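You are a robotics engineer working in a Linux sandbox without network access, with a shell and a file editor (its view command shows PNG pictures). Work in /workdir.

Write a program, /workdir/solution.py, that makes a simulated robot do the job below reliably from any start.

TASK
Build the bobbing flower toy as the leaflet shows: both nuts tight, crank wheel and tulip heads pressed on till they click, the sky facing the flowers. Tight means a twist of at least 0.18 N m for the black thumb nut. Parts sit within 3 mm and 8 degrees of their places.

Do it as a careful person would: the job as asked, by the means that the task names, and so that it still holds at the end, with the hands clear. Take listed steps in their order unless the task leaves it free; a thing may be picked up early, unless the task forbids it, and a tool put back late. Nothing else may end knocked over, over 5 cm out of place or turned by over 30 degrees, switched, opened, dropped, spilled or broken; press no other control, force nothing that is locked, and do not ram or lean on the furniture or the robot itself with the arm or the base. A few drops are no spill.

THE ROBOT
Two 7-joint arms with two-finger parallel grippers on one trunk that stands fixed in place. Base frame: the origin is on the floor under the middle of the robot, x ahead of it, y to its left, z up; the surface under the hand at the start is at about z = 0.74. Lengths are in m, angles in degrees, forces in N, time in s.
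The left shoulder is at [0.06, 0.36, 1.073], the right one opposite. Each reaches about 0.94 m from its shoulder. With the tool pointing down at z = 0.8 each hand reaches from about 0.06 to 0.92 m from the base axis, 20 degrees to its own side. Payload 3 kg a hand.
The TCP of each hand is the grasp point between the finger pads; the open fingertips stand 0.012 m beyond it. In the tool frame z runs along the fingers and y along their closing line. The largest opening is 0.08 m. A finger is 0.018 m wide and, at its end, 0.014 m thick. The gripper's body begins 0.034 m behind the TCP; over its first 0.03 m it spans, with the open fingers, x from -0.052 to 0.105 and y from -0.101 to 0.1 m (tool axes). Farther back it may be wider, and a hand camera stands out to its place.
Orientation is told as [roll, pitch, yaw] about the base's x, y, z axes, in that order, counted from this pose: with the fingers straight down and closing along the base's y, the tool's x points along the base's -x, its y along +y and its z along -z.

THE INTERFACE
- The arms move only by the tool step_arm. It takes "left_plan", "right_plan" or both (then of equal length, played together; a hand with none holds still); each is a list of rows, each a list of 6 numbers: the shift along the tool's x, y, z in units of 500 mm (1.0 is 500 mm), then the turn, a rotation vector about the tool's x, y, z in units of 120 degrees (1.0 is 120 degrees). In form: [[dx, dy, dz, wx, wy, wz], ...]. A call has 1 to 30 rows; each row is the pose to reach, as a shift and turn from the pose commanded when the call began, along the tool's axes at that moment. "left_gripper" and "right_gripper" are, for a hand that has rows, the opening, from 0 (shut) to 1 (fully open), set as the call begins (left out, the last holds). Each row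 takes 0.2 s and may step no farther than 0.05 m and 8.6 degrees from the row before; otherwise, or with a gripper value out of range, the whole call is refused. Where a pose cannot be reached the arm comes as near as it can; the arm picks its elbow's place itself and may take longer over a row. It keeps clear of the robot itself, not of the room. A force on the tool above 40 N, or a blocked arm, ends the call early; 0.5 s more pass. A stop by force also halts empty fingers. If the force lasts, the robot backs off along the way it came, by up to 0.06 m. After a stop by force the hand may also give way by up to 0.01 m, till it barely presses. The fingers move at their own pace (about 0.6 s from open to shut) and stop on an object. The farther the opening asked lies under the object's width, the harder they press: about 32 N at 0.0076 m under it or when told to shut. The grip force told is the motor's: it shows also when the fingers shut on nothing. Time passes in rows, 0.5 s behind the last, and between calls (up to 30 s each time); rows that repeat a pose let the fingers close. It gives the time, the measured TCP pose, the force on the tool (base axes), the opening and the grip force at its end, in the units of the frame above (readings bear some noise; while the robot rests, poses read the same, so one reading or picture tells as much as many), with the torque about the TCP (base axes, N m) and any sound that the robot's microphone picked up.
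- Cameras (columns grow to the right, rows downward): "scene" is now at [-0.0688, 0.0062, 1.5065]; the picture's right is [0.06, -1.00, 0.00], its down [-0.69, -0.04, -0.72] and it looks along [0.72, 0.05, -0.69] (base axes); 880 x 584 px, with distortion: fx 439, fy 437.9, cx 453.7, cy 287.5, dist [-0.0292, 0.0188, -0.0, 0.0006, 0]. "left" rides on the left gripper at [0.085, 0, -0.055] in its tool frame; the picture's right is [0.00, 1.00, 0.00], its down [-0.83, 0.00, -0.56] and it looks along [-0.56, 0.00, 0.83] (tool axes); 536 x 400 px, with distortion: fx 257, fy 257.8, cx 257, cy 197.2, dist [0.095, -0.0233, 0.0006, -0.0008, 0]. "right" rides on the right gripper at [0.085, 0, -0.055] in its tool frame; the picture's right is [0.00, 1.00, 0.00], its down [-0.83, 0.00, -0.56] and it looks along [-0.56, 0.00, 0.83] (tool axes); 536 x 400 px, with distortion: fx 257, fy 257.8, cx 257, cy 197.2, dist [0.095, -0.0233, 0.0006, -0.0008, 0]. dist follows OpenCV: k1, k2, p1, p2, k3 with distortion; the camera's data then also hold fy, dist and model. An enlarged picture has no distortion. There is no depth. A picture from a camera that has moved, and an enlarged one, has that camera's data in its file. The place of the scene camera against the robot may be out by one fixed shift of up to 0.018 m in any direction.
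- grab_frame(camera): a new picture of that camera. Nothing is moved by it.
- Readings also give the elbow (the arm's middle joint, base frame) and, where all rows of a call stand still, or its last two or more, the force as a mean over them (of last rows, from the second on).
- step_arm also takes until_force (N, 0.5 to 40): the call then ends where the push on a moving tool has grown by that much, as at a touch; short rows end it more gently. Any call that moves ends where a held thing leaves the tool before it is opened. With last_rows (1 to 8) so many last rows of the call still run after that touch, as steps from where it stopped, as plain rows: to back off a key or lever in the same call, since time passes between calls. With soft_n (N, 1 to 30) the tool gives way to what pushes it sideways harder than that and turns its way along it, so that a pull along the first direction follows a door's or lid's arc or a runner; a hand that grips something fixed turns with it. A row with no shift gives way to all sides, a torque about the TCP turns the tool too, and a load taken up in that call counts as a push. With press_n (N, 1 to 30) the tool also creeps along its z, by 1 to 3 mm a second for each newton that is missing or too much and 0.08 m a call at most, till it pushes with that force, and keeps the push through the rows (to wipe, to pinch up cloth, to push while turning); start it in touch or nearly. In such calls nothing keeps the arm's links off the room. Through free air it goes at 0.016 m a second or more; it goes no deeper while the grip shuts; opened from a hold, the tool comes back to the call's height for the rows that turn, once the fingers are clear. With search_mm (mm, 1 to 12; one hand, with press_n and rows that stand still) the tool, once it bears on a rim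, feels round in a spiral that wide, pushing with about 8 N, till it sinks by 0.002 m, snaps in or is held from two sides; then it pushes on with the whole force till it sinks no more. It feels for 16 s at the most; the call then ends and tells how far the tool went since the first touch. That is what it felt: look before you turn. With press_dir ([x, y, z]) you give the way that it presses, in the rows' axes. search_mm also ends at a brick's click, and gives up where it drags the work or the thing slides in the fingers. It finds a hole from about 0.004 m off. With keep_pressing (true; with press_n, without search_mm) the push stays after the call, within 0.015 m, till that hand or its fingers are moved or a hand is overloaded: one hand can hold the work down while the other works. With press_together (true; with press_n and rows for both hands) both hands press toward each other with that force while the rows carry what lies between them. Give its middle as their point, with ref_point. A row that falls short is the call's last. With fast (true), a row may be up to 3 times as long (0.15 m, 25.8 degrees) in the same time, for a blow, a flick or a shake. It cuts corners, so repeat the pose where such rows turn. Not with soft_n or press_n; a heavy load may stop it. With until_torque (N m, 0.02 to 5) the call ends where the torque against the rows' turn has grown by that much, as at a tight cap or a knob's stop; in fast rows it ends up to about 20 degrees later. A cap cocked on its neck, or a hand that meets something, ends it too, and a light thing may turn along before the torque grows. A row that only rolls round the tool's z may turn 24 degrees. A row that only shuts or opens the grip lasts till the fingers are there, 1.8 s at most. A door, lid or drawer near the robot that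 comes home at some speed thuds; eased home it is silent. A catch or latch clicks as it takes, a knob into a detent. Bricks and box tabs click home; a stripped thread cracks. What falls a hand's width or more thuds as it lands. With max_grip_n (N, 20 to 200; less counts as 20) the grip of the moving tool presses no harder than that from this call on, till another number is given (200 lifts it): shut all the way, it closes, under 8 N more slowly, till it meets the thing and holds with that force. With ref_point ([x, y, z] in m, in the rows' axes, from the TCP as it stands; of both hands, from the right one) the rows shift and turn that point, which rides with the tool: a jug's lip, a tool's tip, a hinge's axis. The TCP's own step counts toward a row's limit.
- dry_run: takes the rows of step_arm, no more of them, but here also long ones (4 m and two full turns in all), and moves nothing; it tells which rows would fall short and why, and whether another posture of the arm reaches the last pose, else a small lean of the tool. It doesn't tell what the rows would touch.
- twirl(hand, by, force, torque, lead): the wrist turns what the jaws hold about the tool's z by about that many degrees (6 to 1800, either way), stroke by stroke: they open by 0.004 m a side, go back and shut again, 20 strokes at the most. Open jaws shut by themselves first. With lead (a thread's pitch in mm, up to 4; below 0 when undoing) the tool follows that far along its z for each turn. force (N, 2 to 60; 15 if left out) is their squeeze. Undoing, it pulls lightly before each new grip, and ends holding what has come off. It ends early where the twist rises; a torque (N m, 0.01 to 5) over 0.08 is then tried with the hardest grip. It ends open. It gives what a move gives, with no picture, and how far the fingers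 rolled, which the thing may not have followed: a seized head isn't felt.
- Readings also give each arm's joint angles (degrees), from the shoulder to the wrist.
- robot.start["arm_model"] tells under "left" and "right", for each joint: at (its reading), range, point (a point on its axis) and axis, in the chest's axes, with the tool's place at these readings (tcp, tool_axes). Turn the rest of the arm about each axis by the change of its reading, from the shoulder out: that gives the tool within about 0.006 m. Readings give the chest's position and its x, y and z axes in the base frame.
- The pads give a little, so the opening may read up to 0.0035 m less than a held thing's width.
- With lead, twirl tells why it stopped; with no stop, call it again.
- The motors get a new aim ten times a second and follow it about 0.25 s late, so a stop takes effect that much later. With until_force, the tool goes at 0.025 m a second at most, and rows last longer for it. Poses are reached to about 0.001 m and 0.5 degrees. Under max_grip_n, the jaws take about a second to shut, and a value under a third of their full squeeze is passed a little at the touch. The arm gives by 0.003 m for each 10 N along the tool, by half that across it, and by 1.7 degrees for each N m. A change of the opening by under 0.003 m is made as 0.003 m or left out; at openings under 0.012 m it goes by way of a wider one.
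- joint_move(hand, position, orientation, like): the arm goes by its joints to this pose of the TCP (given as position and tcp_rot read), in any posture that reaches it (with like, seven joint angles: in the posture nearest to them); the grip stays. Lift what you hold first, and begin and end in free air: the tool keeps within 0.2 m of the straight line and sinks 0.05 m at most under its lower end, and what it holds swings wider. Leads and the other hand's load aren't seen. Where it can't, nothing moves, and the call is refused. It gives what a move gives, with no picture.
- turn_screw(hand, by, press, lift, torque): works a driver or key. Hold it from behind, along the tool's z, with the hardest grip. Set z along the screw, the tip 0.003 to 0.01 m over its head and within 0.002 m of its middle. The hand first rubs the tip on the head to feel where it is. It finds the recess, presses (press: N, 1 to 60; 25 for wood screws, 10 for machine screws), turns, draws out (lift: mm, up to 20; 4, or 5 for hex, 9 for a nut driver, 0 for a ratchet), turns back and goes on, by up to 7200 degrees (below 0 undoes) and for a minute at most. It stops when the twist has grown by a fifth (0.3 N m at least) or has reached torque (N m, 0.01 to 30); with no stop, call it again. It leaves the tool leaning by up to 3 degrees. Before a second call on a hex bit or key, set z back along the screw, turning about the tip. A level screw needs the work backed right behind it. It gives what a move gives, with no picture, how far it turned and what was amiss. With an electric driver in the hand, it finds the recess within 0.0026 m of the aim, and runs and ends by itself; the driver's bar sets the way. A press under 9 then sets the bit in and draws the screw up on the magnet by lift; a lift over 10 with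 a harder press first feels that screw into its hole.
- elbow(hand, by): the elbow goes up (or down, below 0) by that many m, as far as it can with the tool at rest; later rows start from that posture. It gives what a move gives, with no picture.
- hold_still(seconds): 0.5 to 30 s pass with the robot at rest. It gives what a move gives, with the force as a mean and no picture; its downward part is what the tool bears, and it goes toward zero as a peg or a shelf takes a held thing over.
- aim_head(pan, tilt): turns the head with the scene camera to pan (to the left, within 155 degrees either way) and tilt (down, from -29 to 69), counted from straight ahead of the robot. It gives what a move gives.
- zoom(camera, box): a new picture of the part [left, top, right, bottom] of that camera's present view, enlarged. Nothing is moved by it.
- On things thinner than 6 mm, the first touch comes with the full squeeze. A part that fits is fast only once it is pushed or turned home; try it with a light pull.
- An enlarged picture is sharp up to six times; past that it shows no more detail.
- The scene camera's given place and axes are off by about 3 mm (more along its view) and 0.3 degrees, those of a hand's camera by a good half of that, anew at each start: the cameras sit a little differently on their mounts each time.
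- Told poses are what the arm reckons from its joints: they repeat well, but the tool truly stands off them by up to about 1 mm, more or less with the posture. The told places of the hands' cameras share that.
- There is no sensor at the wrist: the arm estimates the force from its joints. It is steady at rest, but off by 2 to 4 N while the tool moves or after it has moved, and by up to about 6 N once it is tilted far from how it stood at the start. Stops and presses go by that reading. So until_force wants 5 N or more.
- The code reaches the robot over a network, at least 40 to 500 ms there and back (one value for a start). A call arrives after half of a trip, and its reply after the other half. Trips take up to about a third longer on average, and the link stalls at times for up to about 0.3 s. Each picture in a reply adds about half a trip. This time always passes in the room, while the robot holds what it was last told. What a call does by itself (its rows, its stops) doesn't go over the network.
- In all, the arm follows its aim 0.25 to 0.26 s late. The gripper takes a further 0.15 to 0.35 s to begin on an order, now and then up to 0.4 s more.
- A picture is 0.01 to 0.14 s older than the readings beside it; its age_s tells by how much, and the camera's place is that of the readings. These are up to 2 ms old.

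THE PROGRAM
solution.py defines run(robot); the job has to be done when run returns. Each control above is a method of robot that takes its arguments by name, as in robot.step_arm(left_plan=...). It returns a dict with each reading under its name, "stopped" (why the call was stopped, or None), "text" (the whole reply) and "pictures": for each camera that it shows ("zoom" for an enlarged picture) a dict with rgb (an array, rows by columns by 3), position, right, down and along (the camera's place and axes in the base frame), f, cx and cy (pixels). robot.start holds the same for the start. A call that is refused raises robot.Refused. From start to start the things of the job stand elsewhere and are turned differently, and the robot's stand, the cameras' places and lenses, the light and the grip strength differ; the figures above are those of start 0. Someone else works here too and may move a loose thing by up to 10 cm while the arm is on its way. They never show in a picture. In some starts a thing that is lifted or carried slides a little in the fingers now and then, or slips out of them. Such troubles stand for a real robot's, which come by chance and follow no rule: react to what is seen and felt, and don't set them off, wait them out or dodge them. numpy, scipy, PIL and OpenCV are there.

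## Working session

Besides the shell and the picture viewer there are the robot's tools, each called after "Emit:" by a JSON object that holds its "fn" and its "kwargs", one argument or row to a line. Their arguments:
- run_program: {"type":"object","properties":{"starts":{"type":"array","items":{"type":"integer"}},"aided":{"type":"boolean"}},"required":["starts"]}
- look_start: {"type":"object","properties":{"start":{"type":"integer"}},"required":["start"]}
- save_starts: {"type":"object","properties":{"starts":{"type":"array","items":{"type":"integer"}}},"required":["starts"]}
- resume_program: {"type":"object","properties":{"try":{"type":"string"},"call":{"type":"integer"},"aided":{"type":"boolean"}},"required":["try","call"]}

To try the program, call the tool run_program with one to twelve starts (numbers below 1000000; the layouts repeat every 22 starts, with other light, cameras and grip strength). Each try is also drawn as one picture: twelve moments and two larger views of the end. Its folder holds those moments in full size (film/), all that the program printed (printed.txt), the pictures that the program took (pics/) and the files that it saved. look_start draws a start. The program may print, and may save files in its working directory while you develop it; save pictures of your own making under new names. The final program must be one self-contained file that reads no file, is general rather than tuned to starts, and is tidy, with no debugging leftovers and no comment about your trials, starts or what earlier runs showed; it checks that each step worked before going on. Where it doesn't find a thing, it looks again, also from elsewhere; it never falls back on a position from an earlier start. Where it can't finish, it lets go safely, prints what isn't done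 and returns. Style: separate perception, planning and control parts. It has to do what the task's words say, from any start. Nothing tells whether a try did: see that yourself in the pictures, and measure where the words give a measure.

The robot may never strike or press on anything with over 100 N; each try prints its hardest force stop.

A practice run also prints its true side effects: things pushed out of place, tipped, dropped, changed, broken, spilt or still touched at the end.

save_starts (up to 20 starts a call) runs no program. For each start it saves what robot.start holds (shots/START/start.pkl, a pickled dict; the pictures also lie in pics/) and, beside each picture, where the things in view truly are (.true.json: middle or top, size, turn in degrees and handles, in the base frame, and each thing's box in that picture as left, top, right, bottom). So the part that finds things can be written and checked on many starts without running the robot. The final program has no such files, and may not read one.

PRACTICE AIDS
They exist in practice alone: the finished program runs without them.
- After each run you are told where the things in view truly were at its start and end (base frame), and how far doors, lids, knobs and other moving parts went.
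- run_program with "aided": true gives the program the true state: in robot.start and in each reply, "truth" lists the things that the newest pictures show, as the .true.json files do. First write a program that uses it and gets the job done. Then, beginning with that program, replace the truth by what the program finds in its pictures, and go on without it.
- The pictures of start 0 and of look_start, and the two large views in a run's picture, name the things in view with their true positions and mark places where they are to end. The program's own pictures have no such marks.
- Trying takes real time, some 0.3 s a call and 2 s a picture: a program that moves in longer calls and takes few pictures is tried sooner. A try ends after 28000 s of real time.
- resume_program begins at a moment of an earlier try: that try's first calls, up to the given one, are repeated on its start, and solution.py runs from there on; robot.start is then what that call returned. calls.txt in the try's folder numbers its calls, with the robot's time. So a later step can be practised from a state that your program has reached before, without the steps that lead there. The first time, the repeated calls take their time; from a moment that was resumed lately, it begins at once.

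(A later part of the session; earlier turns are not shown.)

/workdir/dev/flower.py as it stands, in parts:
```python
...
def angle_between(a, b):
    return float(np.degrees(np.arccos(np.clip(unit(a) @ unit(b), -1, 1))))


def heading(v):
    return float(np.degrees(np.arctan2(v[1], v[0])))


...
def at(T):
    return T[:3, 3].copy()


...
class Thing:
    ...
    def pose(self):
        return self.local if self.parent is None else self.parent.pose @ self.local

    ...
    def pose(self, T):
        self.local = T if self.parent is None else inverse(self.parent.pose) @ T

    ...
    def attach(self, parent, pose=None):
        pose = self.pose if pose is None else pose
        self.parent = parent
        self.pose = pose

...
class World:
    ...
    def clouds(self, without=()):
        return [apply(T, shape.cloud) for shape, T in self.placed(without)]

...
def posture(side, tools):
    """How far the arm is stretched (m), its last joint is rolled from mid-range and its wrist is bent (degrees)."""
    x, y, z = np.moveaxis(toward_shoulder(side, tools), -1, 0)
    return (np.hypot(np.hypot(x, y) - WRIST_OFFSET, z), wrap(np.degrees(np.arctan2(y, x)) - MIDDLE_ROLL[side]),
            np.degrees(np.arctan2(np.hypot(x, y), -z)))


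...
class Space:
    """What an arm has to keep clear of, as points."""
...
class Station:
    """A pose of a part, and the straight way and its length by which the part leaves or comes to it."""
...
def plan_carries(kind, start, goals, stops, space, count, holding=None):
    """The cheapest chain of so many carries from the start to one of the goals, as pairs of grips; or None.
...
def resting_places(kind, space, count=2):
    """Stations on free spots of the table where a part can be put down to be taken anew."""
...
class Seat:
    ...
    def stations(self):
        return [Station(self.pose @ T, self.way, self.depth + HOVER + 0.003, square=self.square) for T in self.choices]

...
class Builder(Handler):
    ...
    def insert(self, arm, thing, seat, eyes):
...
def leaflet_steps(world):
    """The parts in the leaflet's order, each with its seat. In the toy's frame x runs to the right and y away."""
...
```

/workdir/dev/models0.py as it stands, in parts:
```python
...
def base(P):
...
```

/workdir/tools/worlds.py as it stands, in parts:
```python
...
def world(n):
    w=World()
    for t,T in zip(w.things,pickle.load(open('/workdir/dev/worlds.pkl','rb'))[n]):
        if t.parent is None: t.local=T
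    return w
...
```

```bash
cd /workdir && cat dev/dbg.py dev/t1.py dev/build.py tools/dry.py tools/worlds.py tools/ov.py tools/top.py tools/mont.py; ls runs/014_start0 runs/014_start0/*/ | head -60; cat runs/014_start0/log.txt | head -60
```

```text
# ---------------- development hooks (not part of the final program)
import pickle,time,os,sys
np.set_printoptions(suppress=True,linewidth=170,precision=2)
class D: log=None; n=0; pic=0; t0=time.time(); b=None; draw=True; fits=[]
def LOG(*a):
    if D.log is None: D.log=open('log.txt','w')
    D.log.write(f'[{D.n} {time.time()-D.t0:.0f}s] '+' '.join(str(x) for x in a)+'\n'); D.log.flush()
def PS(T): return f"{np.round(at(T)*1000,1)} yaw {swing_and_yaw(T)[1]:.0f} lean {angle_between(T[:3,2],-Z):.0f}>{heading(T[:3,2]):.0f}"
_call=Rig.call
def call(s,tool,**k):
    D.n+=1
    r=_call(s,tool,**k)
    if tool=='zoom': return r
    h=k.get('hand') or ('left' if 'left_plan' in k else 'right'); a=s.arms[h]
    LOG(' ',tool,h,len(k.get(h+'_plan',[])),{x:(round(y,3) if isinstance(y,float) else y) for x,y in k.items() if 'plan' not in x and x!='hand'},PS(a.pose),'F',a.force.round(1),'o',round(a.opening*1000,1),('STOP '+r['stopped'][:110]) if r.get('stopped') else '',('SOUND '+str(r['sound'])) if r.get('sound') else '')
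    extra=[l for l in r['text'].split('\n') if not l.startswith(('left_','right_','time','chest','head'))]
    if extra and (tool!='step_arm' or 'press_n' in k or 'sound' in r['text']): LOG('     TEXT',' | '.join(extra)[:500])
    return r
Rig.call=call
_look=Rig.look
def look(s,name,points,slack=.0003):
    v=_look(s,name,points,slack); v.num=D.n; return v
Rig.look=look
_fit=fit
NAMES={id(k.shape):k.name for k in globals().values() if isinstance(k,Kind)}; NAMES.update({id(k.shape):k.name for k in STEMS+TULIPS})
def fit(guesses,views,others=(),reach=.004):
    r=_fit(guesses,views,others,reach)
    LOG('    fit',[getattr(v,'num',0) for v in views],' | '.join(f"{NAMES.get(id(g.shape),'grp')} s{g.support:.2f} n{g.points} d{np.r_[g.change[:3]*1000,np.degrees(g.change[3:])].round(1)}" for g in guesses),{k:(x*1000).round(1).tolist() for k,x in r.items() if norm(x)>.0003})
    for v in views: v.last=getattr(v,'last',{}); v.last.update({id(g.shape):(g.shape,g.pose,r[v.name],[(h.shape,h.pose) for h in guesses if h is not g]+list(others)) for g in guesses})
    for v in D.fits:
        if v not in views: draw(v)
    D.fits=list(views)
    return r
def draw(v):
    if not D.draw: return
    im=np.clip(v.rgb*1.25,0,255).astype('u1'); o0=v.origin
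    for sh,T,d,others in list(v.last.values())[-3:]:
        v.origin=o0+d; o=Outline(v,sh,T,others+v.hands,120); off,st=o.match(v,.001)
        for p,dd,s in zip(o.pixels,off,st):
            c=(0,255,0) if s>.4 and abs(dd)*np.median(o.depth)/v.focal<.0006 else (255,255,0) if s>.4 else (255,0,255)
            cv2.circle(im,(int(p[0]*16),int(p[1]*16)),14,c,-1,cv2.LINE_AA,4)
    v.origin=o0
    if v.axes[1]@Z>.2: im=np.ascontiguousarray(im[::-1,::-1])
    cv2.putText(im,f'{v.num} {v.name}',(3,14),0,.5,(255,255,0)); os.makedirs('ov',exist_ok=True); cv2.imwrite(f'ov/{v.num:04d}.jpg',im[...,::-1])
def traced(cls,name,show=lambda s,a,r:''):
    f=getattr(cls,name)
    def g(s,*a,**k):
        LOG(name,*[x.kind.name if isinstance(x,Thing) else x.side for x in a if isinstance(x,(Thing,Arm))]); t=time.time()
        try: r=f(s,*a,**k)
        except Mishap as e: LOG('  !!',name,e); raise
        m=show(s,a,r)
        if m: LOG('  ->',name,m,f'{time.time()-t:.1f}s')
        return r
    setattr(cls,name,g)
def GS(g): return 'held' if g is None else f"{g.side} {PS(g.tool)} open {g.opening*1000:.0f} back {(g.back*1000).round(0)} cost {g.cost:.1f} in-part {(at(inverse(g.station.pose)@g.tool)*1000).round(0)}"
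traced(Handler,'plan',lambda s,a,r:'\n      pick '+GS(r[0])+'\n      place '+GS(r[1]))
for n in 'take put_down survey calibrate_head withdraw'.split(): traced(Handler,n)
traced(Handler,'second_eye',lambda s,a,r:r)
for n in 'insert measure'.split(): traced(Builder,n)
_misfit=Seat.misfit
def misfit(s,t):
    r=_misfit(s,t); LOG('  misfit',t.kind.name,f'out {r[0]*1000:.1f} beside {r[1]*1000:.1f} askew {r[2]:.1f}'); return r
Seat.misfit=misfit
def state_of(b):
    w=b.world; ix={id(t):i for i,t in enumerate(w.things)}
    return dict(n=D.n,things=[(t.local,None if t.parent is None else t.parent.side if isinstance(t.parent,Arm) else ix[id(t.parent)],{k:v for k,v in vars(t).items() if k not in('kind','shape','local','parent')}) for t in w.things],
        sensors={k:(vars(s.told),s.error,s.palette.cloth if s.palette else None) for k,s in b.rig.sensors.items()},widths={h:a.load_width for h,a in b.arms.items()},
        readings={k:v for k,v in b.rig.readings.items() if k not in('pictures','truth')},extra={k:v for k,v in vars(b).items() if isinstance(v,(int,float,str,np.ndarray))})
def checkpoint(b,tag):
    pickle.dump(state_of(b),open(f'cp_{tag}.pkl','wb')); LOG('=== checkpoint',tag,'call',D.n)
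def restore(robot,path):
    S=pickle.load(open(path,'rb')); st=robot.start
    class R: pass
    fake=R(); fake.start=dict(S['readings'],pictures={k:dict(position=v[0]['origin'],right=v[0]['axes'][0],down=v[0]['axes'][1],along=v[0]['axes'][2],f=v[0]['focal'],cx=v[0]['middle'][0],cy=v[0]['middle'][1],rgb=np.zeros((v[0]['size'][1],v[0]['size'][0],3))) for k,v in S['sensors'].items()})
    b=Builder(fake); b.rig.robot=robot; D.n=S['n']; vars(b).update(S['extra'])
    if st and 'left_position' in st: b.rig.readings=st
    for k,(_,e,c) in S['sensors'].items(): b.rig.sensors[k].error=e; b.rig.sensors[k].palette=Palette(np.array([c]))
    for t,(T,p,more) in zip(b.world.things,S['things']):
        t.local=T; t.parent=None if p is None else b.arms[p] if isinstance(p,str) else b.world.things[p]; vars(t).update(more)
        if isinstance(p,str): b.arms[p].load=t; b.arms[p].load_width=S['widths'][p]
    return b
def flush():
    for v in D.fits: draw(v)
def run(robot):
    b=Builder(robot)
    try:
        [b.calibrate_hand(a) for a in b.arms.values()]; b.calibrate_head(); b.survey(); checkpoint(b,'survey')
        LOG([(t.kind.name,at(t.pose).round(3).tolist()) if t.known else t.kind.name+' ???' for t in b.world.things])
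        print([t.kind.name for t in b.world.things if not t.known], {k:(s.error*1000).round(1).tolist() for k,s in b.rig.sensors.items()})
    finally: flush()
"""usage: build.py [hook]  -> concatenates src/*.py into flower.py (importable) and solution.py (plus a dev hook)"""
import glob,sys
def text(): return ''.join(open(f).read() for f in sorted(glob.glob('/workdir/src/[0-9]*.py')))
if __name__=='__main__':
    t=text(); open('/workdir/dev/flower.py','w').write(t)
    if len(sys.argv)>1:
        for h in sys.argv[1:]:
            if h!='final': t+='\n\n'+open(f'/workdir/dev/{h}.py').read()
        open('/workdir/solution.py','w').write(t)
import sys,time; sys.path.insert(0,'/workdir/tools')
from worlds import *
import flower
def PS(T): return f"{angle_between(T[:3,2],-Z):.0f}>{heading(T[:3,2]):.0f}"
def dry(n,verbose=False):
    w=world(n); old=w.base.pose; w.base.pose=building_site(old,Space(w.clouds([w.base]))); T=w.base.pose
    out=[f"{n}: site {at(T)[:2].round(3).tolist()} {heading(T[:3,0]):.0f} moved {norm(at(T)-at(old))*1000:.0f} str "+'/'.join(f"{posture(s,T@at_mm(*st,135)@DOWN)[0]:.3f}" for s,st in zip(HANDS,STUDS))]
    for th,seat in leaflet_steps(w):
        t=time.time(); ch=None
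        if th.kind.holds:
            space=Space(w.clouds([th])); stops=resting_places(th.kind,space)
            for c in(1,2):
                ch=plan_carries(th.kind,Station(th.pose,length=.035 if th.parent else .015),seat.stations(),stops,space,c)
                if ch: break
        nm=''.join(x[:3] for x in th.kind.name.split()[:1])
        if ch: m=nm+':'+''.join(a.side[0].upper() for a,b in ch)+(f'({sum(a.cost+b.cost for a,b in ch):.0f})' if sum(a.cost+b.cost for a,b in ch)>1.5 else '')
        else: m=nm+':---'
        if verbose: print(m,f'{time.time()-t:.1f}s',[(PS(a.tool),round(a.cost,1),PS(b.tool),round(b.cost,1),(at(inverse(b.station.pose)@b.tool)*1000).round().tolist()) for a,b in ch or []])
        elif time.time()-t>6: m+=f'[{time.time()-t:.0f}s]'
        out.append(m); th.attach(seat.host,ch[-1][1].station.pose if ch else seat.pose)
        if th.kind in STEMS: th.pose=shift(0,0,-.006)@th.pose
    print(' '.join(out),flush=True); return w
if __name__=='__main__':
    for n in sys.argv[1:]: dry(int(n),len(sys.argv)==2)
"Builds World poses of all 22 layouts from the saved truth (tulips and leaflet from the start picture)."
import sys,pickle,json; sys.path.insert(0,'/workdir/dev')
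from flower import *
def make(n):
    st=pickle.load(open(f'/workdir/shots/{n}/start.pkl','rb')); p=st['pictures']['scene']; TR={}
    for c in('scene','left','right'):
        for t in json.load(open(f'/workdir/shots/{n}/pics/000_{c}.true.json'))['things']:
            if not any(np.allclose(t['centre'],u['centre']) for u in TR.get(t['name'],[])): TR.setdefault(t['name'],[]).append(t)
    w=World(); P=lambda t,yaw=None:shift(*t['centre'][:2],TABLE)@turn(Z,t['yaw'] if yaw is None else yaw)
    K=np.array([[p['f'],0,p['cx']],[0,p.get('fy',p['f']),p['cy']],[0,0,1]]); K2=np.array([[2*p['f'],0,2*p['cx']],[0,2*p['f'],2*p['cy']],[0,0,1]])
    m=cv2.initUndistortRectifyMap(K,np.array(p['dist']),None,K2,(1760,1168),cv2.CV_32FC1); q=dict(rgb=cv2.remap(p['rgb'],*m,cv2.INTER_CUBIC),f=K2[0,0],cx=K2[0,2],cy=K2[1,2])
    v=View(q,'scene',Sensor(p).told,.015,[],None); px=v.project(grid(steps(.53,.95,.015),steps(-.55,.55,.015),[TABLE]))[0]; v.palette=Palette(v.colours(px[v.shows(px)][None])[0])
    w.base.pose=P(TR['crank toy base'][0]); w.of_kind(DECK)[0].pose=P(TR['green deck'][0])
    g=search(DECK.shape,DECK.rests[:1],[v],(at(w.of_kind(DECK)[0].pose),(.03,.03)),[],(10,10,.01,.1,.1,10),(-110,-70)); v.slack=1e-4
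    g=search(DECK.shape,DECK.rests[:1],[v],(at(w.of_kind(DECK)[0].pose),(.03,.03)),[],(10,10,.01,.1,.1,10),(-110,-70)); v.origin+=at(w.of_kind(DECK)[0].pose)-at(g.pose)
    c=TR['camshaft'][0]; w.racks[0].pose=P(c,c['yaw']-180)@at_mm(-7,0,0)
    W=max(TR['blue side wall'],key=lambda t:t['centre'][1]); w.racks[1].pose=P(W)@at_mm(59 if len(TR['blue side wall'])>1 else 30,0,0)
    w.racks[2].pose=P(TR['sky board'][0])@at_mm(0,-35,0)
    for name,u in(('red toadstool',-69),('long green stem',-23),('short green stem',23),('medium green stem',69)):
        if name in TR: w.racks[3].pose=P(TR[name][0])@at_mm(-u,0,0)
    for k,name in((NUT,'black thumb nut'),(LEAF,'leaf pair')):
        for th,t in zip(w.of_kind(k),TR.get(name,[])): th.pose=P(t)
    for th in w.things:
        if not th.known and th.parent is None:
            g=search(th.shape,th.kind.rests[:1],[v],WORK_AREA,w.placed(),FLAT,(-110,-70) if th is w.leaflet else None)
            if g and g.support>.35: th.pose=g.pose
    print(n,[t.kind.name for t in w.things if not t.known],flush=True)
    return [t.local if t.parent is None else None for t in w.things]
def world(n):
    w=World()
    for t,T in zip(w.things,pickle.load(open('/workdir/dev/worlds.pkl','rb'))[n]):
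        if t.parent is None: t.local=T
    return w
if __name__=='__main__': pickle.dump({n:make(n) for n in range(22)},open('/workdir/dev/worlds.pkl','wb'))
"usage: ov.py run cols scale n1 n2 a-b ..."
import sys,glob,os; sys.path.insert(0,'/workdir/tools')
from mont import mont
run=sorted(glob.glob(f'/workdir/runs/*{sys.argv[1]}*'))[-1]; fs=sorted(glob.glob(run+'/ov/*.jpg')); sel=[]
for a in sys.argv[4:]:
    lo,hi=(map(int,a.split('-')) if '-' in a else (int(a),int(a))); sel+=[f for f in fs if lo<=int(os.path.basename(f)[:4])<=hi]
from PIL import Image
ims=[Image.open(f).convert('RGB') for f in (sel or fs)]; ims=[i.resize((536,int(i.size[1]*536/i.size[0]))) if i.size[0]>600 and len(ims)>2 else i for i in ims]
mont(ims,'/workdir/pics/a.png',int(sys.argv[2]),float(sys.argv[3])); print(run,len(ims))
import sys; sys.path.insert(0,'/workdir/tools')
from worlds import *
from PIL import Image
from mont import mont
COL=[(90,110,130),(190,150,90),(0,0,0),(0,130,40),(130,230,40),(0,0,255),(255,130,0),(255,0,0),(255,255,0),(160,0,220),(255,255,255),(80,200,255),(200,200,200)]
def top(w,text='',extra=(),s=400):
    im=np.full((int(.62*s),int(1.1*s),3),(60,75,95),'u1'); Q=[]
    for sh,T in w.placed()+list(extra): Q+=[(q[:,2].mean(),q,p) for q,p in zip(apply(T,sh.quads),sh.paint)]
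    for _,q,p in sorted(Q,key=lambda x:x[0]): cv2.fillConvexPoly(im,(np.c_[(.55-q[:,1])*s,(1.1-q[:,0])*s]*16).astype('i4'),COL[p],8,4)
    cv2.line(im,(0,int(.6*s)),(2000,int(.6*s)),(255,200,0)); cv2.putText(im,text,(3,14),0,.5,(255,255,0)); return Image.fromarray(im)
if __name__=='__main__': mont([top(world(n),str(n),s=340) for n in range(22)],'/workdir/pics/a.png',5)
import sys
from PIL import Image
def mont(fs,out,cols=2,scale=1.0,crop=None,rot=False):
    ims=[Image.open(f).convert('RGB') if isinstance(f,str) else f for f in fs]
    if crop: ims=[im.crop(crop) for im in ims]
    if rot: ims=[im.rotate(180) for im in ims]
    ims=[im.resize((int(im.size[0]*scale),int(im.size[1]*scale)),Image.LANCZOS) for im in ims]
    w=max(i.size[0] for i in ims);h=max(i.size[1] for i in ims)
    W=Image.new('RGB',(cols*w,((len(ims)+cols-1)//cols)*h))
    for i,im in enumerate(ims): W.paste(im,((i%cols)*w,(i//cols)*h))
    W.save(out)
if __name__=='__main__':
    mont(sys.argv[4:],sys.argv[1],int(sys.argv[2]),float(sys.argv[3]))
runs/014_start0:
calls.txt
cp_survey.pkl
film
film.png
log.txt
ov
pics
printed.txt
solution.py

runs/014_start0/film/:
00_0s.png
01_8s.png
02_8s.png
03_14s.png
04_14s.png
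05_19s.png
06_19s.png
07_26s.png
08_26s.png
09_34s.png
10_34s.png
11_34s.png

runs/014_start0/ov/:
0002.jpg
0005.jpg
0007.jpg
0008.jpg
0011.jpg
0013.jpg
0016.jpg

runs/014_start0/pics/:
000_left.json
000_left.png
000_right.json
000_right.png
000_scene.json
000_scene.png
002_zoom.json
002_zoom.png
006_zoom.json
006_zoom.png
008_zoom.json
008_zoom.png
009_zoom.json
009_zoom.png
014_zoom.json
014_zoom.png
017_zoom.json
017_zoom.png
021_zoom.json
021_zoom.png
[1 1s]   step_arm left 7 {'left_gripper': 1.0} [ 519.8  330.2 1020.1] yaw -0 lean 12>-180 F [-0.6 -0.9  1.6] o 80.1  
[2 2s]     fit [2] grp s1.00 n46 d[ 0.  0.  0.  0.  0. -0.] | grp s0.93 n46 d[ 0.  0. -0. -0. -0. -0.] {'left': [0.5, -1.4, -0.0]}
[3 3s]   step_arm left 7 {} [ 398.6  549.3 1000.7] yaw -25 lean 0>155 F [-0.6 -1.   1.5] o 80.1  
[4 3s]   step_arm right 11 {'right_gripper': 1.0} [ 520.4 -329.6 1020.5] yaw -0 lean 12>180 F [0.4 0.9 1.1] o 80.1  
[5 5s]     fit [5] grp s1.00 n44 d[ 0. -0.  0.  0.  0. -0.] | grp s0.84 n44 d[ 0. -0. -0. -0.  0. -0.] {'right': [-1.6, 0.1, 1.9]}
[6 6s]   step_arm right 7 {} [ 399.4 -550.9 1000.9] yaw 25 lean 0>-121 F [-0.3  0.7 -0.3] o 80.1  
[6 6s] calibrate_head
[7 9s]     fit [7] base s0.73 n244 d[ 3.1 -0.9 -0.3 -0.1  0.3  1. ] {}
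[7 9s]     fit [7] base s0.73 n244 d[-1.8 -1.  -0.3 -0.1  0.3 -5.6] {}
[9 12s]   step_arm right 19 {} [ 576.5  -84.7 1001.8] yaw 7 lean 0>123 F [0.5 0.6 0.8] o 80.1  
[10 14s]   step_arm right 11 {} [638.6  78.5 999.8] yaw -0 lean 0>90 F [-0.5 -0.2 -0.2] o 80.1  
[12 16s]   step_arm right 17 {} [ 730.7  -52.5 1000.1] yaw 70 lean 0>160 F [-0.7  1.1  0.8] o 80.1  
[14 18s]   step_arm right 18 {'right_gripper': 1.0} [ 466.1 -450.4 1001.7] yaw 34 lean 0>-22 F [ 0.5 -0.1  0.3] o 80.1  
[15 19s]   step_arm right 9 {} [ 400.4 -549.7  999.9] yaw 25 lean 0>-137 F [-0.1  1.   0.5] o 80.1  
[15 19s]     fit [11, 13] base s0.13 n430 d[ 2.1 -1.  -1.2 -0.1 -0.  -0.2] {}
[15 19s]     fit [11, 13] base s0.94 n431 d[-4.  -0.2  1.1  0.1 -0.3 -0.3] {}
[15 19s]     fit [8] base s0.84 n255 d[-0.  0. -0. -0. -0.  0.] {'scene': [-15.0, -3.3, 15.1]}
[15 19s] survey
[16 20s]     fit [16] base s0.91 n246 d[ 1.   0.5  0.1 -0.   0.1  0.4] {}
[16 22s]     fit [16] leaflet s0.78 n65 d[ 4.2  0.   0.2 -0.1  0.  -1.3] {}
[16 22s]     fit [16] leaflet s0.78 n65 d[-5.7  5.   0.2 -0.1  0.   1.7] {}
[16 22s]     fit [16] leaflet s0.85 n65 d[ 4.   4.9  0.3 -0.1  0.   4.7] {}
[16 22s]     fit [16] leaflet s0.62 n65 d[ 2.2  2.   0.  -0.  -0.   1.8] {}
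[16 24s]     fit [16] grp s0.97 n97 d[-1.2  0.7 -0.  -0.1 -0.  -0.4] {}
[16 25s]     fit [16] grp s0.90 n155 d[-1.5 -2.4 -0.1 -0.   0.1  0.6] {}
[16 27s]     fit [16] grp s0.72 n134 d[-2.9 -1.8  0.3 -0.1  0.1  1.1] {}
[16 27s]     fit [16] grp s0.72 n134 d[ 2.   3.2  0.3 -0.1  0.1  8.6] {}
[16 27s]     fit [16] grp s0.74 n136 d[ 2.   3.2  0.3 -0.1  0.1 -6.4] {}
[16 28s]     fit [16] grp s0.85 n168 d[ 0.1 -1.9 -0.  -0.1  0.   0.2] {}
[16 28s]     fit [16] grp s0.85 n169 d[ 5.1 -1.9 -0.  -0.1  0.   9.2] {}
[16 29s]     fit [16] deck s0.96 n232 d[ 0.6 -0.4  0.  -0.   0.1  1.6] {}
[16 29s]     fit [16] deck s0.67 n231 d[ 0.2 -1.8 -0.   0.   0.1  1.6] {}
[16 29s]     fit [16] red tulip s0.97 n32 d[  1.4  -1.6  -0.   -0.   -0.  -12.9] {}
[16 29s]     fit [16] red tulip s0.78 n32 d[ 2.  -1.5 -0.  -0.   0.  16.1] {}
[16 29s]     fit [16] red tulip s1.00 n32 d[ -5.4   1.5  -0.1  -0.   -0.  -12.6] {}
[16 29s]     fit [16] yellow tulip s0.90 n29 d[ 1.4 -1.2  0.  -0.  -0.  -5.5] {}
[16 29s]     fit [16] yellow tulip s0.85 n27 d[ 1.2 -1.2 -0.  -0.  -0.  14.7] {}
[16 30s]     fit [16] purple tulip s1.00 n28 d[-2.6  0.8  0.   0.   0.   0.6] {}
[16 30s]     fit [16] purple tulip s0.90 n30 d[ 1.   0.2  0.  -0.   0.   7.4] {}
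[16 30s]     fit [16] purple tulip s0.96 n27 d[ 0.9 -2.8  0.   0.   0.  -4.4] {}
[16 30s]     fit [16] nut s0.90 n50 d[-2.2  0.8 -0.  -0.   0.   3.5] {}
[16 30s]     fit [16] nut s0.85 n47 d[-0.3 -0.1 -0.   0.   0.  -1.8] {}
[16 30s]     fit [16] nut s0.89 n47 d[ -3.3  -0.1  -0.    0.    0.  -15.5] {}
[16 30s]     fit [16] nut s0.85 n47 d[-0.3 -0.1 -0.   0.   0.  -1.8] {}
[16 30s]     fit [16] nut s0.89 n47 d[ -3.3  -0.1  -0.    0.    0.  -15.5] {}
[16 30s]     fit [16] leaf pair s0.92 n51 d[ 0.1  0.6 -0.  -0.   0.   0.3] {}
[16 30s]     fit [16] leaf pair s0.90 n42 d[-2.5  1.  -0.   0.   0.  -4.7] {}
[16 30s]     fit [16] leaf pair s0.85 n39 d[-2.8  0.9 -0.   0.   0.  -8.3] {}
[16 30s]     fit [16] leaf pair s0.00 n0 d[0. 0. 0. 0. 0. 0.] {}
[16 31s]     fit [16] leaf pair s0.90 n42 d[-2.5  1.  -0.   0.   0.  -4.7] {}
[16 31s]     fit [16] leaf pair s0.85 n39 d[-2.8  0.9 -0.   0.   0.  -8.3] {}
[16 31s]     fit [16] leaf pair s0.00 n0 d[0. 0. 0. 0. 0. 0.] {}
[16 31s]     fit [16] leaf pair s0.00 n0 d[0. 0. 0. 0. 0. 0.] {}
[16 31s]     fit [16] leaf pair s0.85 n39 d[-2.8  0.9 -0.   0.   0.  -8.3] {}
[16 31s]     fit [16] leaf pair s0.00 n0 d[0. 0. 0. 0. 0. 0.] {}
[16 31s]     fit [16] leaf pair s0.00 n0 d[0. 0. 0. 0. 0. 0.] {}
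[16 31s]     fit [16] leaf pair s0.00 n0 d[0. 0. 0. 0. 0. 0.] {}
[16 31s] === checkpoint survey call 16
[16 31s] [('base', [0.785, 0.074, 0.741]), ('leaflet', [0.961, -0.035, 0.741]), ('cradle', [0.659, 0.041, 0.74]), ('wall rack', [0.628, 0.293, 0.74]), ('sky rack', [0.832, 0.368, 0.74]), ('stem rack', [0.87, -0.187, 0.74]), ('camshaft', [0.659, 0.041, 0.773]), ('wall', [0.634, 0.351, 0.748]), ('wall', [0.628, 0.294, 0.748]), ('crank wheel', [0.625, 0.249, 0.772]), ('fence', [0.805, 0.371, 0.748]), ('sky', [0.86, 0.365, 0.748]), ('toadstool', [0.87, -0.118, 0.76]), ('long stem', [0.87, -0.164, 0.748]), ('short stem', [0.87, -0.21, 0.748]), ('medium stem', [0.87, -0.256, 0.748]), ('deck', [0.581, 0.025, 0.74]), ('red tulip', [0.778, -0.246, 0.74]), ('yellow tulip', [0.813, -0.331, 0.74]), ('purple tulip', [0.809, -0.168, 0.74]), ('nut', [0.63, -0.157, 0.74]), ('nut', [0.622, -0.236, 0.74]), ('leaf pair', [0.554, -0.147, 0.74]), ('leaf pair', [0.628, -0.321, 0.74]), ('leaf pair', [0.742, -0.137, 0.74])]
```

View /workdir/start0/pics/000_scene.png

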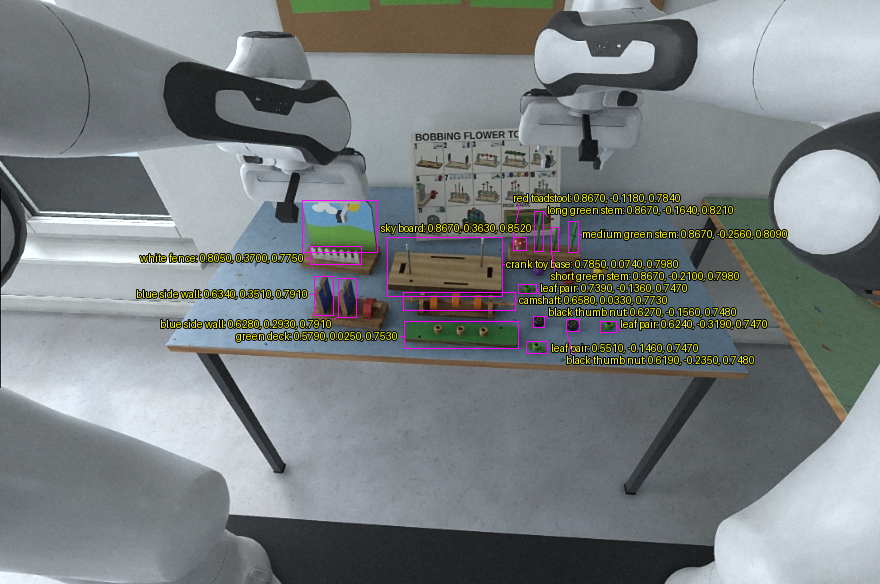

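```bash
cd /workdir && ls pics | head -80; ls runs; cat shots/0/pics/000_scene.true.json | head -c 3000
```

```text
a.png
b.png
m0.png
m1.png
003_start0
004_start1
004_start10
004_start11
004_start12
004_start2
004_start3
004_start4
004_start5
004_start6
004_start7
004_start8
004_start9
005_start0
006_start0
007_start0
008_start101
008_start102
008_start103
008_start104
008_start105
008_start106
009_start102
009_start106
009_start107
009_start108
009_start109
009_start110
009_start111
009_start112
009_start113
009_start114
009_start115
009_start116
010_start1
010_start10
010_start4
010_start5
010_start8
010_start9
011_start0
012_start0
013_start0
014_start0
014_start1
014_start2
{"time_s": 0.0, "things": [{"name": "crank toy base", "centre": [0.785, 0.074, 0.798], "size": [0.29, 0.132, 0.117], "yaw": -91.0, "tilt": 0, "foot_top_z": [0.74, 0.857], "box": [387, 237, 502, 296]}, {"name": "blue side wall", "centre": [0.634, 0.351, 0.791], "size": [0.012, 0.056, 0.086], "yaw": -95.0, "tilt": 0, "foot_top_z": [0.748, 0.834], "box": [314, 276, 333, 315]}, {"name": "blue side wall", "centre": [0.628, 0.293, 0.791], "size": [0.012, 0.056, 0.086], "yaw": -95.0, "tilt": 0, "foot_top_z": [0.748, 0.834], "box": [338, 278, 356, 317]}, {"name": "camshaft", "centre": [0.658, 0.033, 0.773], "size": [0.041, 0.043, 0.268], "yaw": 99.0, "tilt": 90, "foot_top_z": [0.753, 0.794], "box": [403, 292, 515, 310]}, {"name": "green deck", "centre": [0.579, 0.025, 0.753], "size": [0.256, 0.056, 0.026], "yaw": -91.0, "tilt": 0, "foot_top_z": [0.74, 0.766], "box": [404, 321, 518, 348]}, {"name": "medium green stem", "centre": [0.867, -0.256, 0.809], "size": [0.015, 0.015, 0.122], "yaw": -90.0, "tilt": 0, "foot_top_z": [0.748, 0.87], "box": [568, 221, 578, 252]}, {"name": "leaf pair", "centre": [0.739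, -0.136, 0.747], "size": [0.048, 0.018, 0.015], "yaw": -75.0, "tilt": 0, "foot_top_z": [0.74, 0.755], "box": [518, 284, 536, 293]}, {"name": "long green stem", "centre": [0.867, -0.164, 0.821], "size": [0.015, 0.015, 0.146], "yaw": -90.0, "tilt": 0, "foot_top_z": [0.748, 0.894], "box": [534, 211, 543, 251]}, {"name": "leaf pair", "centre": [0.551, -0.146, 0.747], "size": [0.048, 0.018, 0.015], "yaw": -109.0, "tilt": 0, "foot_top_z": [0.74, 0.755], "box": [526, 341, 547, 353]}, {"name": "short green stem", "centre": [0.867, -0.21, 0.798], "size": [0.015, 0.015, 0.1], "yaw": -90.0, "tilt": 0, "foot_top_z": [0.748, 0.848], "box": [551, 227, 558, 251]}, {"name": "leaf pair", "centre": [0.624, -0.319, 0.747], "size": [0.048, 0.018, 0.015], "yaw": -56.0, "tilt": 0, "foot_top_z": [0.74, 0.755], "box": [600, 321, 616, 332]}, {"name": "red toadstool", "centre": [0.867, -0.118, 0.784], "size": [0.034, 0.034, 0.048], "yaw": -90.0, "tilt": 0, "foot_top_z": [0.76, 0.808], "box": [513, 237, 526, 250]}, {"name": "white fence", "centre": [0.805, 0.37, 0.775], "size": [0.132, 0.006, 0.054], "yaw": -97.0, "tilt": 0, "foot_top_z": [0.748, 0.802], "box": [310, 246, 361, 264]}, {"name": "sky board", "centre": [0.867, 0.363, 0.852], "size": [0.19, 0.006, 0.207], "yaw": -97.0, "tilt": 4, "foot_top_z": [0.749, 0.956], "box": [302, 200, 377, 252]}, {"name": "black thumb nut", "centre": [0.627, -0.156, 0.748], "size": [0.027, 0.027, 0.016], "yaw": -71.0, "tilt": 0, "foot_top_z": [0.74, 0.756], "box": [533, 316, 544, 327]}, {"name": "black thumb nut", "centre": [0.619, -0.235, 0.748], "size": [0.027, 0.027, 0.016], "yaw": -107.0, "tilt": 0, "foot_top_z": [0.74, 0.756], "box": [566, 319, 579, 331]}]}
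```

```bash
cd /workdir && ls runs/003_start0/pics runs/005_start0/pics | grep -v json | head -60; cat runs/003_start0/calls.txt | head -30
```

```text
runs/003_start0/pics:
000_left.png
000_right.png
000_scene.png
001_zoom.png
002_zoom.png
003_zoom.png
004_zoom.png
005_zoom.png
006_zoom.png
007_zoom.png
008_zoom.png
009_zoom.png
010_zoom.png

runs/005_start0/pics:
000_left.png
000_right.png
000_scene.png
002_left.png
003_zoom.png
004_zoom.png
005_right.png
006_zoom.png
007_zoom.png
010_zoom.png
014_zoom.png
015_zoom.png
016_zoom.png
017_zoom.png
019_zoom.png
020_zoom.png
021_zoom.png
022_zoom.png
024_zoom.png
025_zoom.png
027_zoom.png
028_zoom.png
029_zoom.png
030_zoom.png
033_zoom.png
034_zoom.png
035_zoom.png
036_zoom.png
038_zoom.png
039_zoom.png
040_zoom.png
041_zoom.png
045_zoom.png
047_zoom.png
048_zoom.png
049_zoom.png
050_zoom.png
053_zoom.png
054_zoom.png
055_zoom.png
056_zoom.png
058_zoom.png
061_zoom.png
063_zoom.png
1 0.2 s zoom
2 0.6 s zoom
3 0.9 s zoom
4 1.3 s zoom
5 1.7 s zoom
6 2.1 s zoom
7 2.5 s zoom
8 2.9 s zoom
9 3.2 s zoom
10 3.6 s zoom
```

```bash
cd /workdir && python tools/mont.py pics/a.png 9 0.3 runs/005_start0/pics/0*_zoom.png
```

```text
(no output)
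```

View /workdir/pics/a.png

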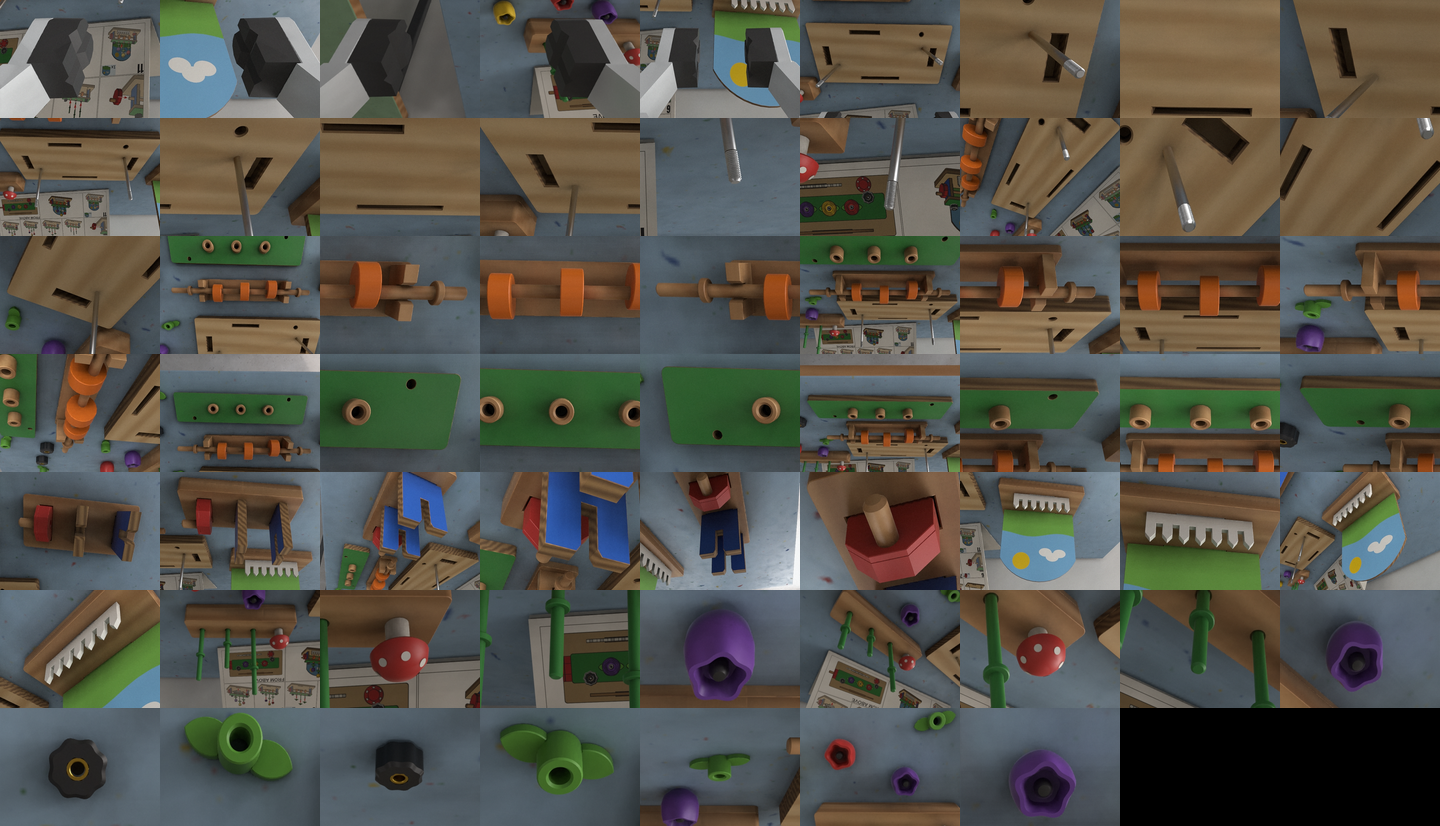

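```bash
cd /workdir && python tools/mont.py pics/a.png 4 0.4 runs/003_start0/pics/0*_zoom.png
```

```text
(no output)
```

View /workdir/pics/a.png

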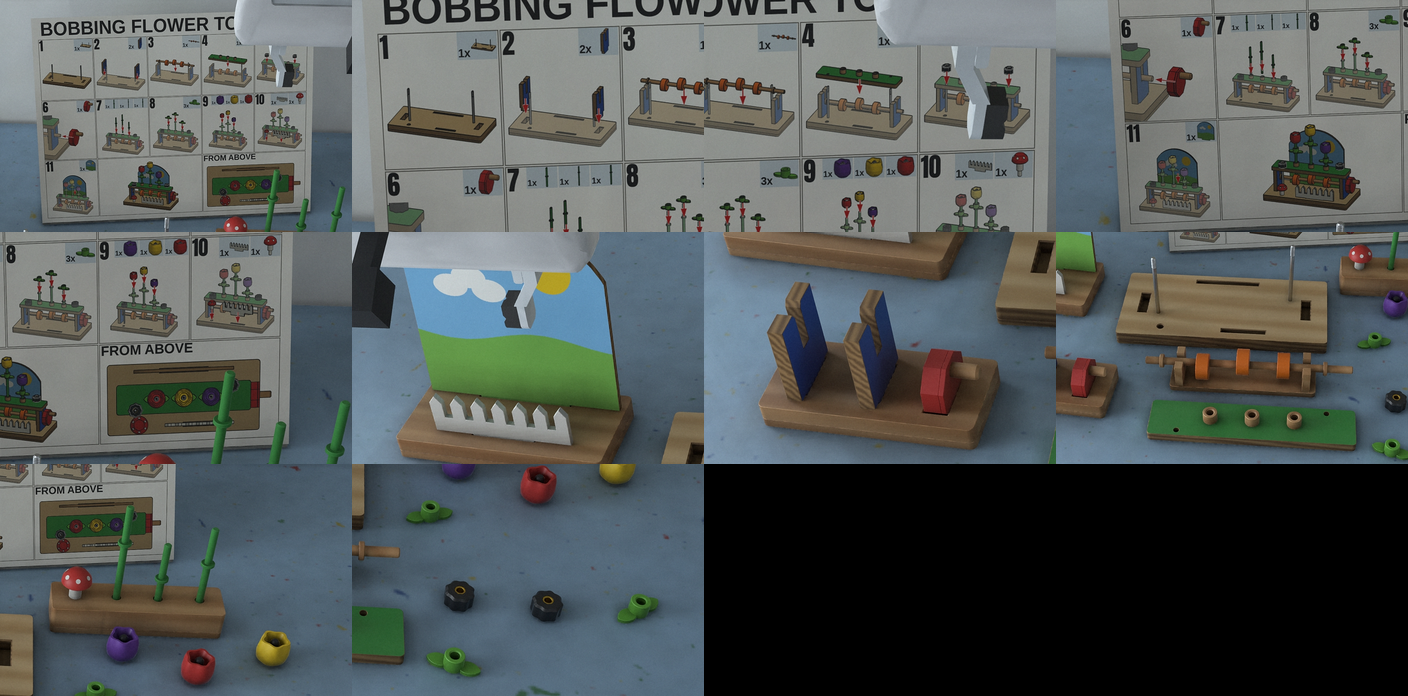

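```bash
cd /workdir && python dev/build.py && python tools/top.py && cat > /tmp/d1.py <<'E'
import sys,time; sys.path.insert(0,'/workdir/tools')
from worlds import *
def PS(T): return f"{angle_between(T[:3,2],-Z):.0f}"
for n in range(22):
    w=world(n); out=[f"{n}: {at(w.base.pose)[:2].round(3).tolist()} {heading(w.base.pose[:3,0]):.0f}"]
    for th,seat in list(leaflet_steps(w))[:4]:
        space=Space(w.clouds([th])); stops=resting_places(th.kind,space)
        for c in(1,2):
            ch=plan_carries(th.kind,Station(th.pose,length=.035 if th.parent else .015),seat.stations(),stops,space,c)
            if ch: break
        out.append(th.kind.name[:4]+':'+(' '.join(f"{a.side[0]}{PS(a.tool)}/{PS(b.tool)} s{posture(b.side,b.tool)[0]:.2f} c{a.cost+b.cost:.0f}" for a,b in ch) if ch else '---'))
        th.attach(seat.host,ch[-1][1].station.pose if ch else seat.pose)
    print(' | '.join(out),flush=True)
E
python /tmp/d1.py
```

```text
0: [0.785, 0.074] -91 | wall:l15/15 s0.68 c0 | wall:l0/0 s0.68 c0 | cams:l0/0 s0.69 c0 | deck:l0/0 s0.69 c0
1: [0.789, 0.051] -88 | wall:l30/30 s0.68 c0 | wall:l0/0 s0.68 c0 | cams:l0/15 s0.68 c0 | deck:l0/0 s0.70 c1Traceback (most recent call last):
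  File "/tmp/d1.py", line 9, in <module>
    ch=plan_carries(th.kind,Station(th.pose,length=.035 if th.parent else .015),seat.stations(),stops,space,c)
  File "/workdir/dev/flower.py", line 1155, in plan_carries
    chain = cheapest_chain(cheapest, layers)
  File "/workdir/dev/flower.py", line 1179, in cheapest_chain
    brought = taken.min(axis=0) + costs[there]
              ~~~~~~~~~^^^^^^^^
    return umr_minimum(a, axis, None, out, keepdims, initial, where)
ValueError: zero-size array to reduction operation minimum which has no identity
```

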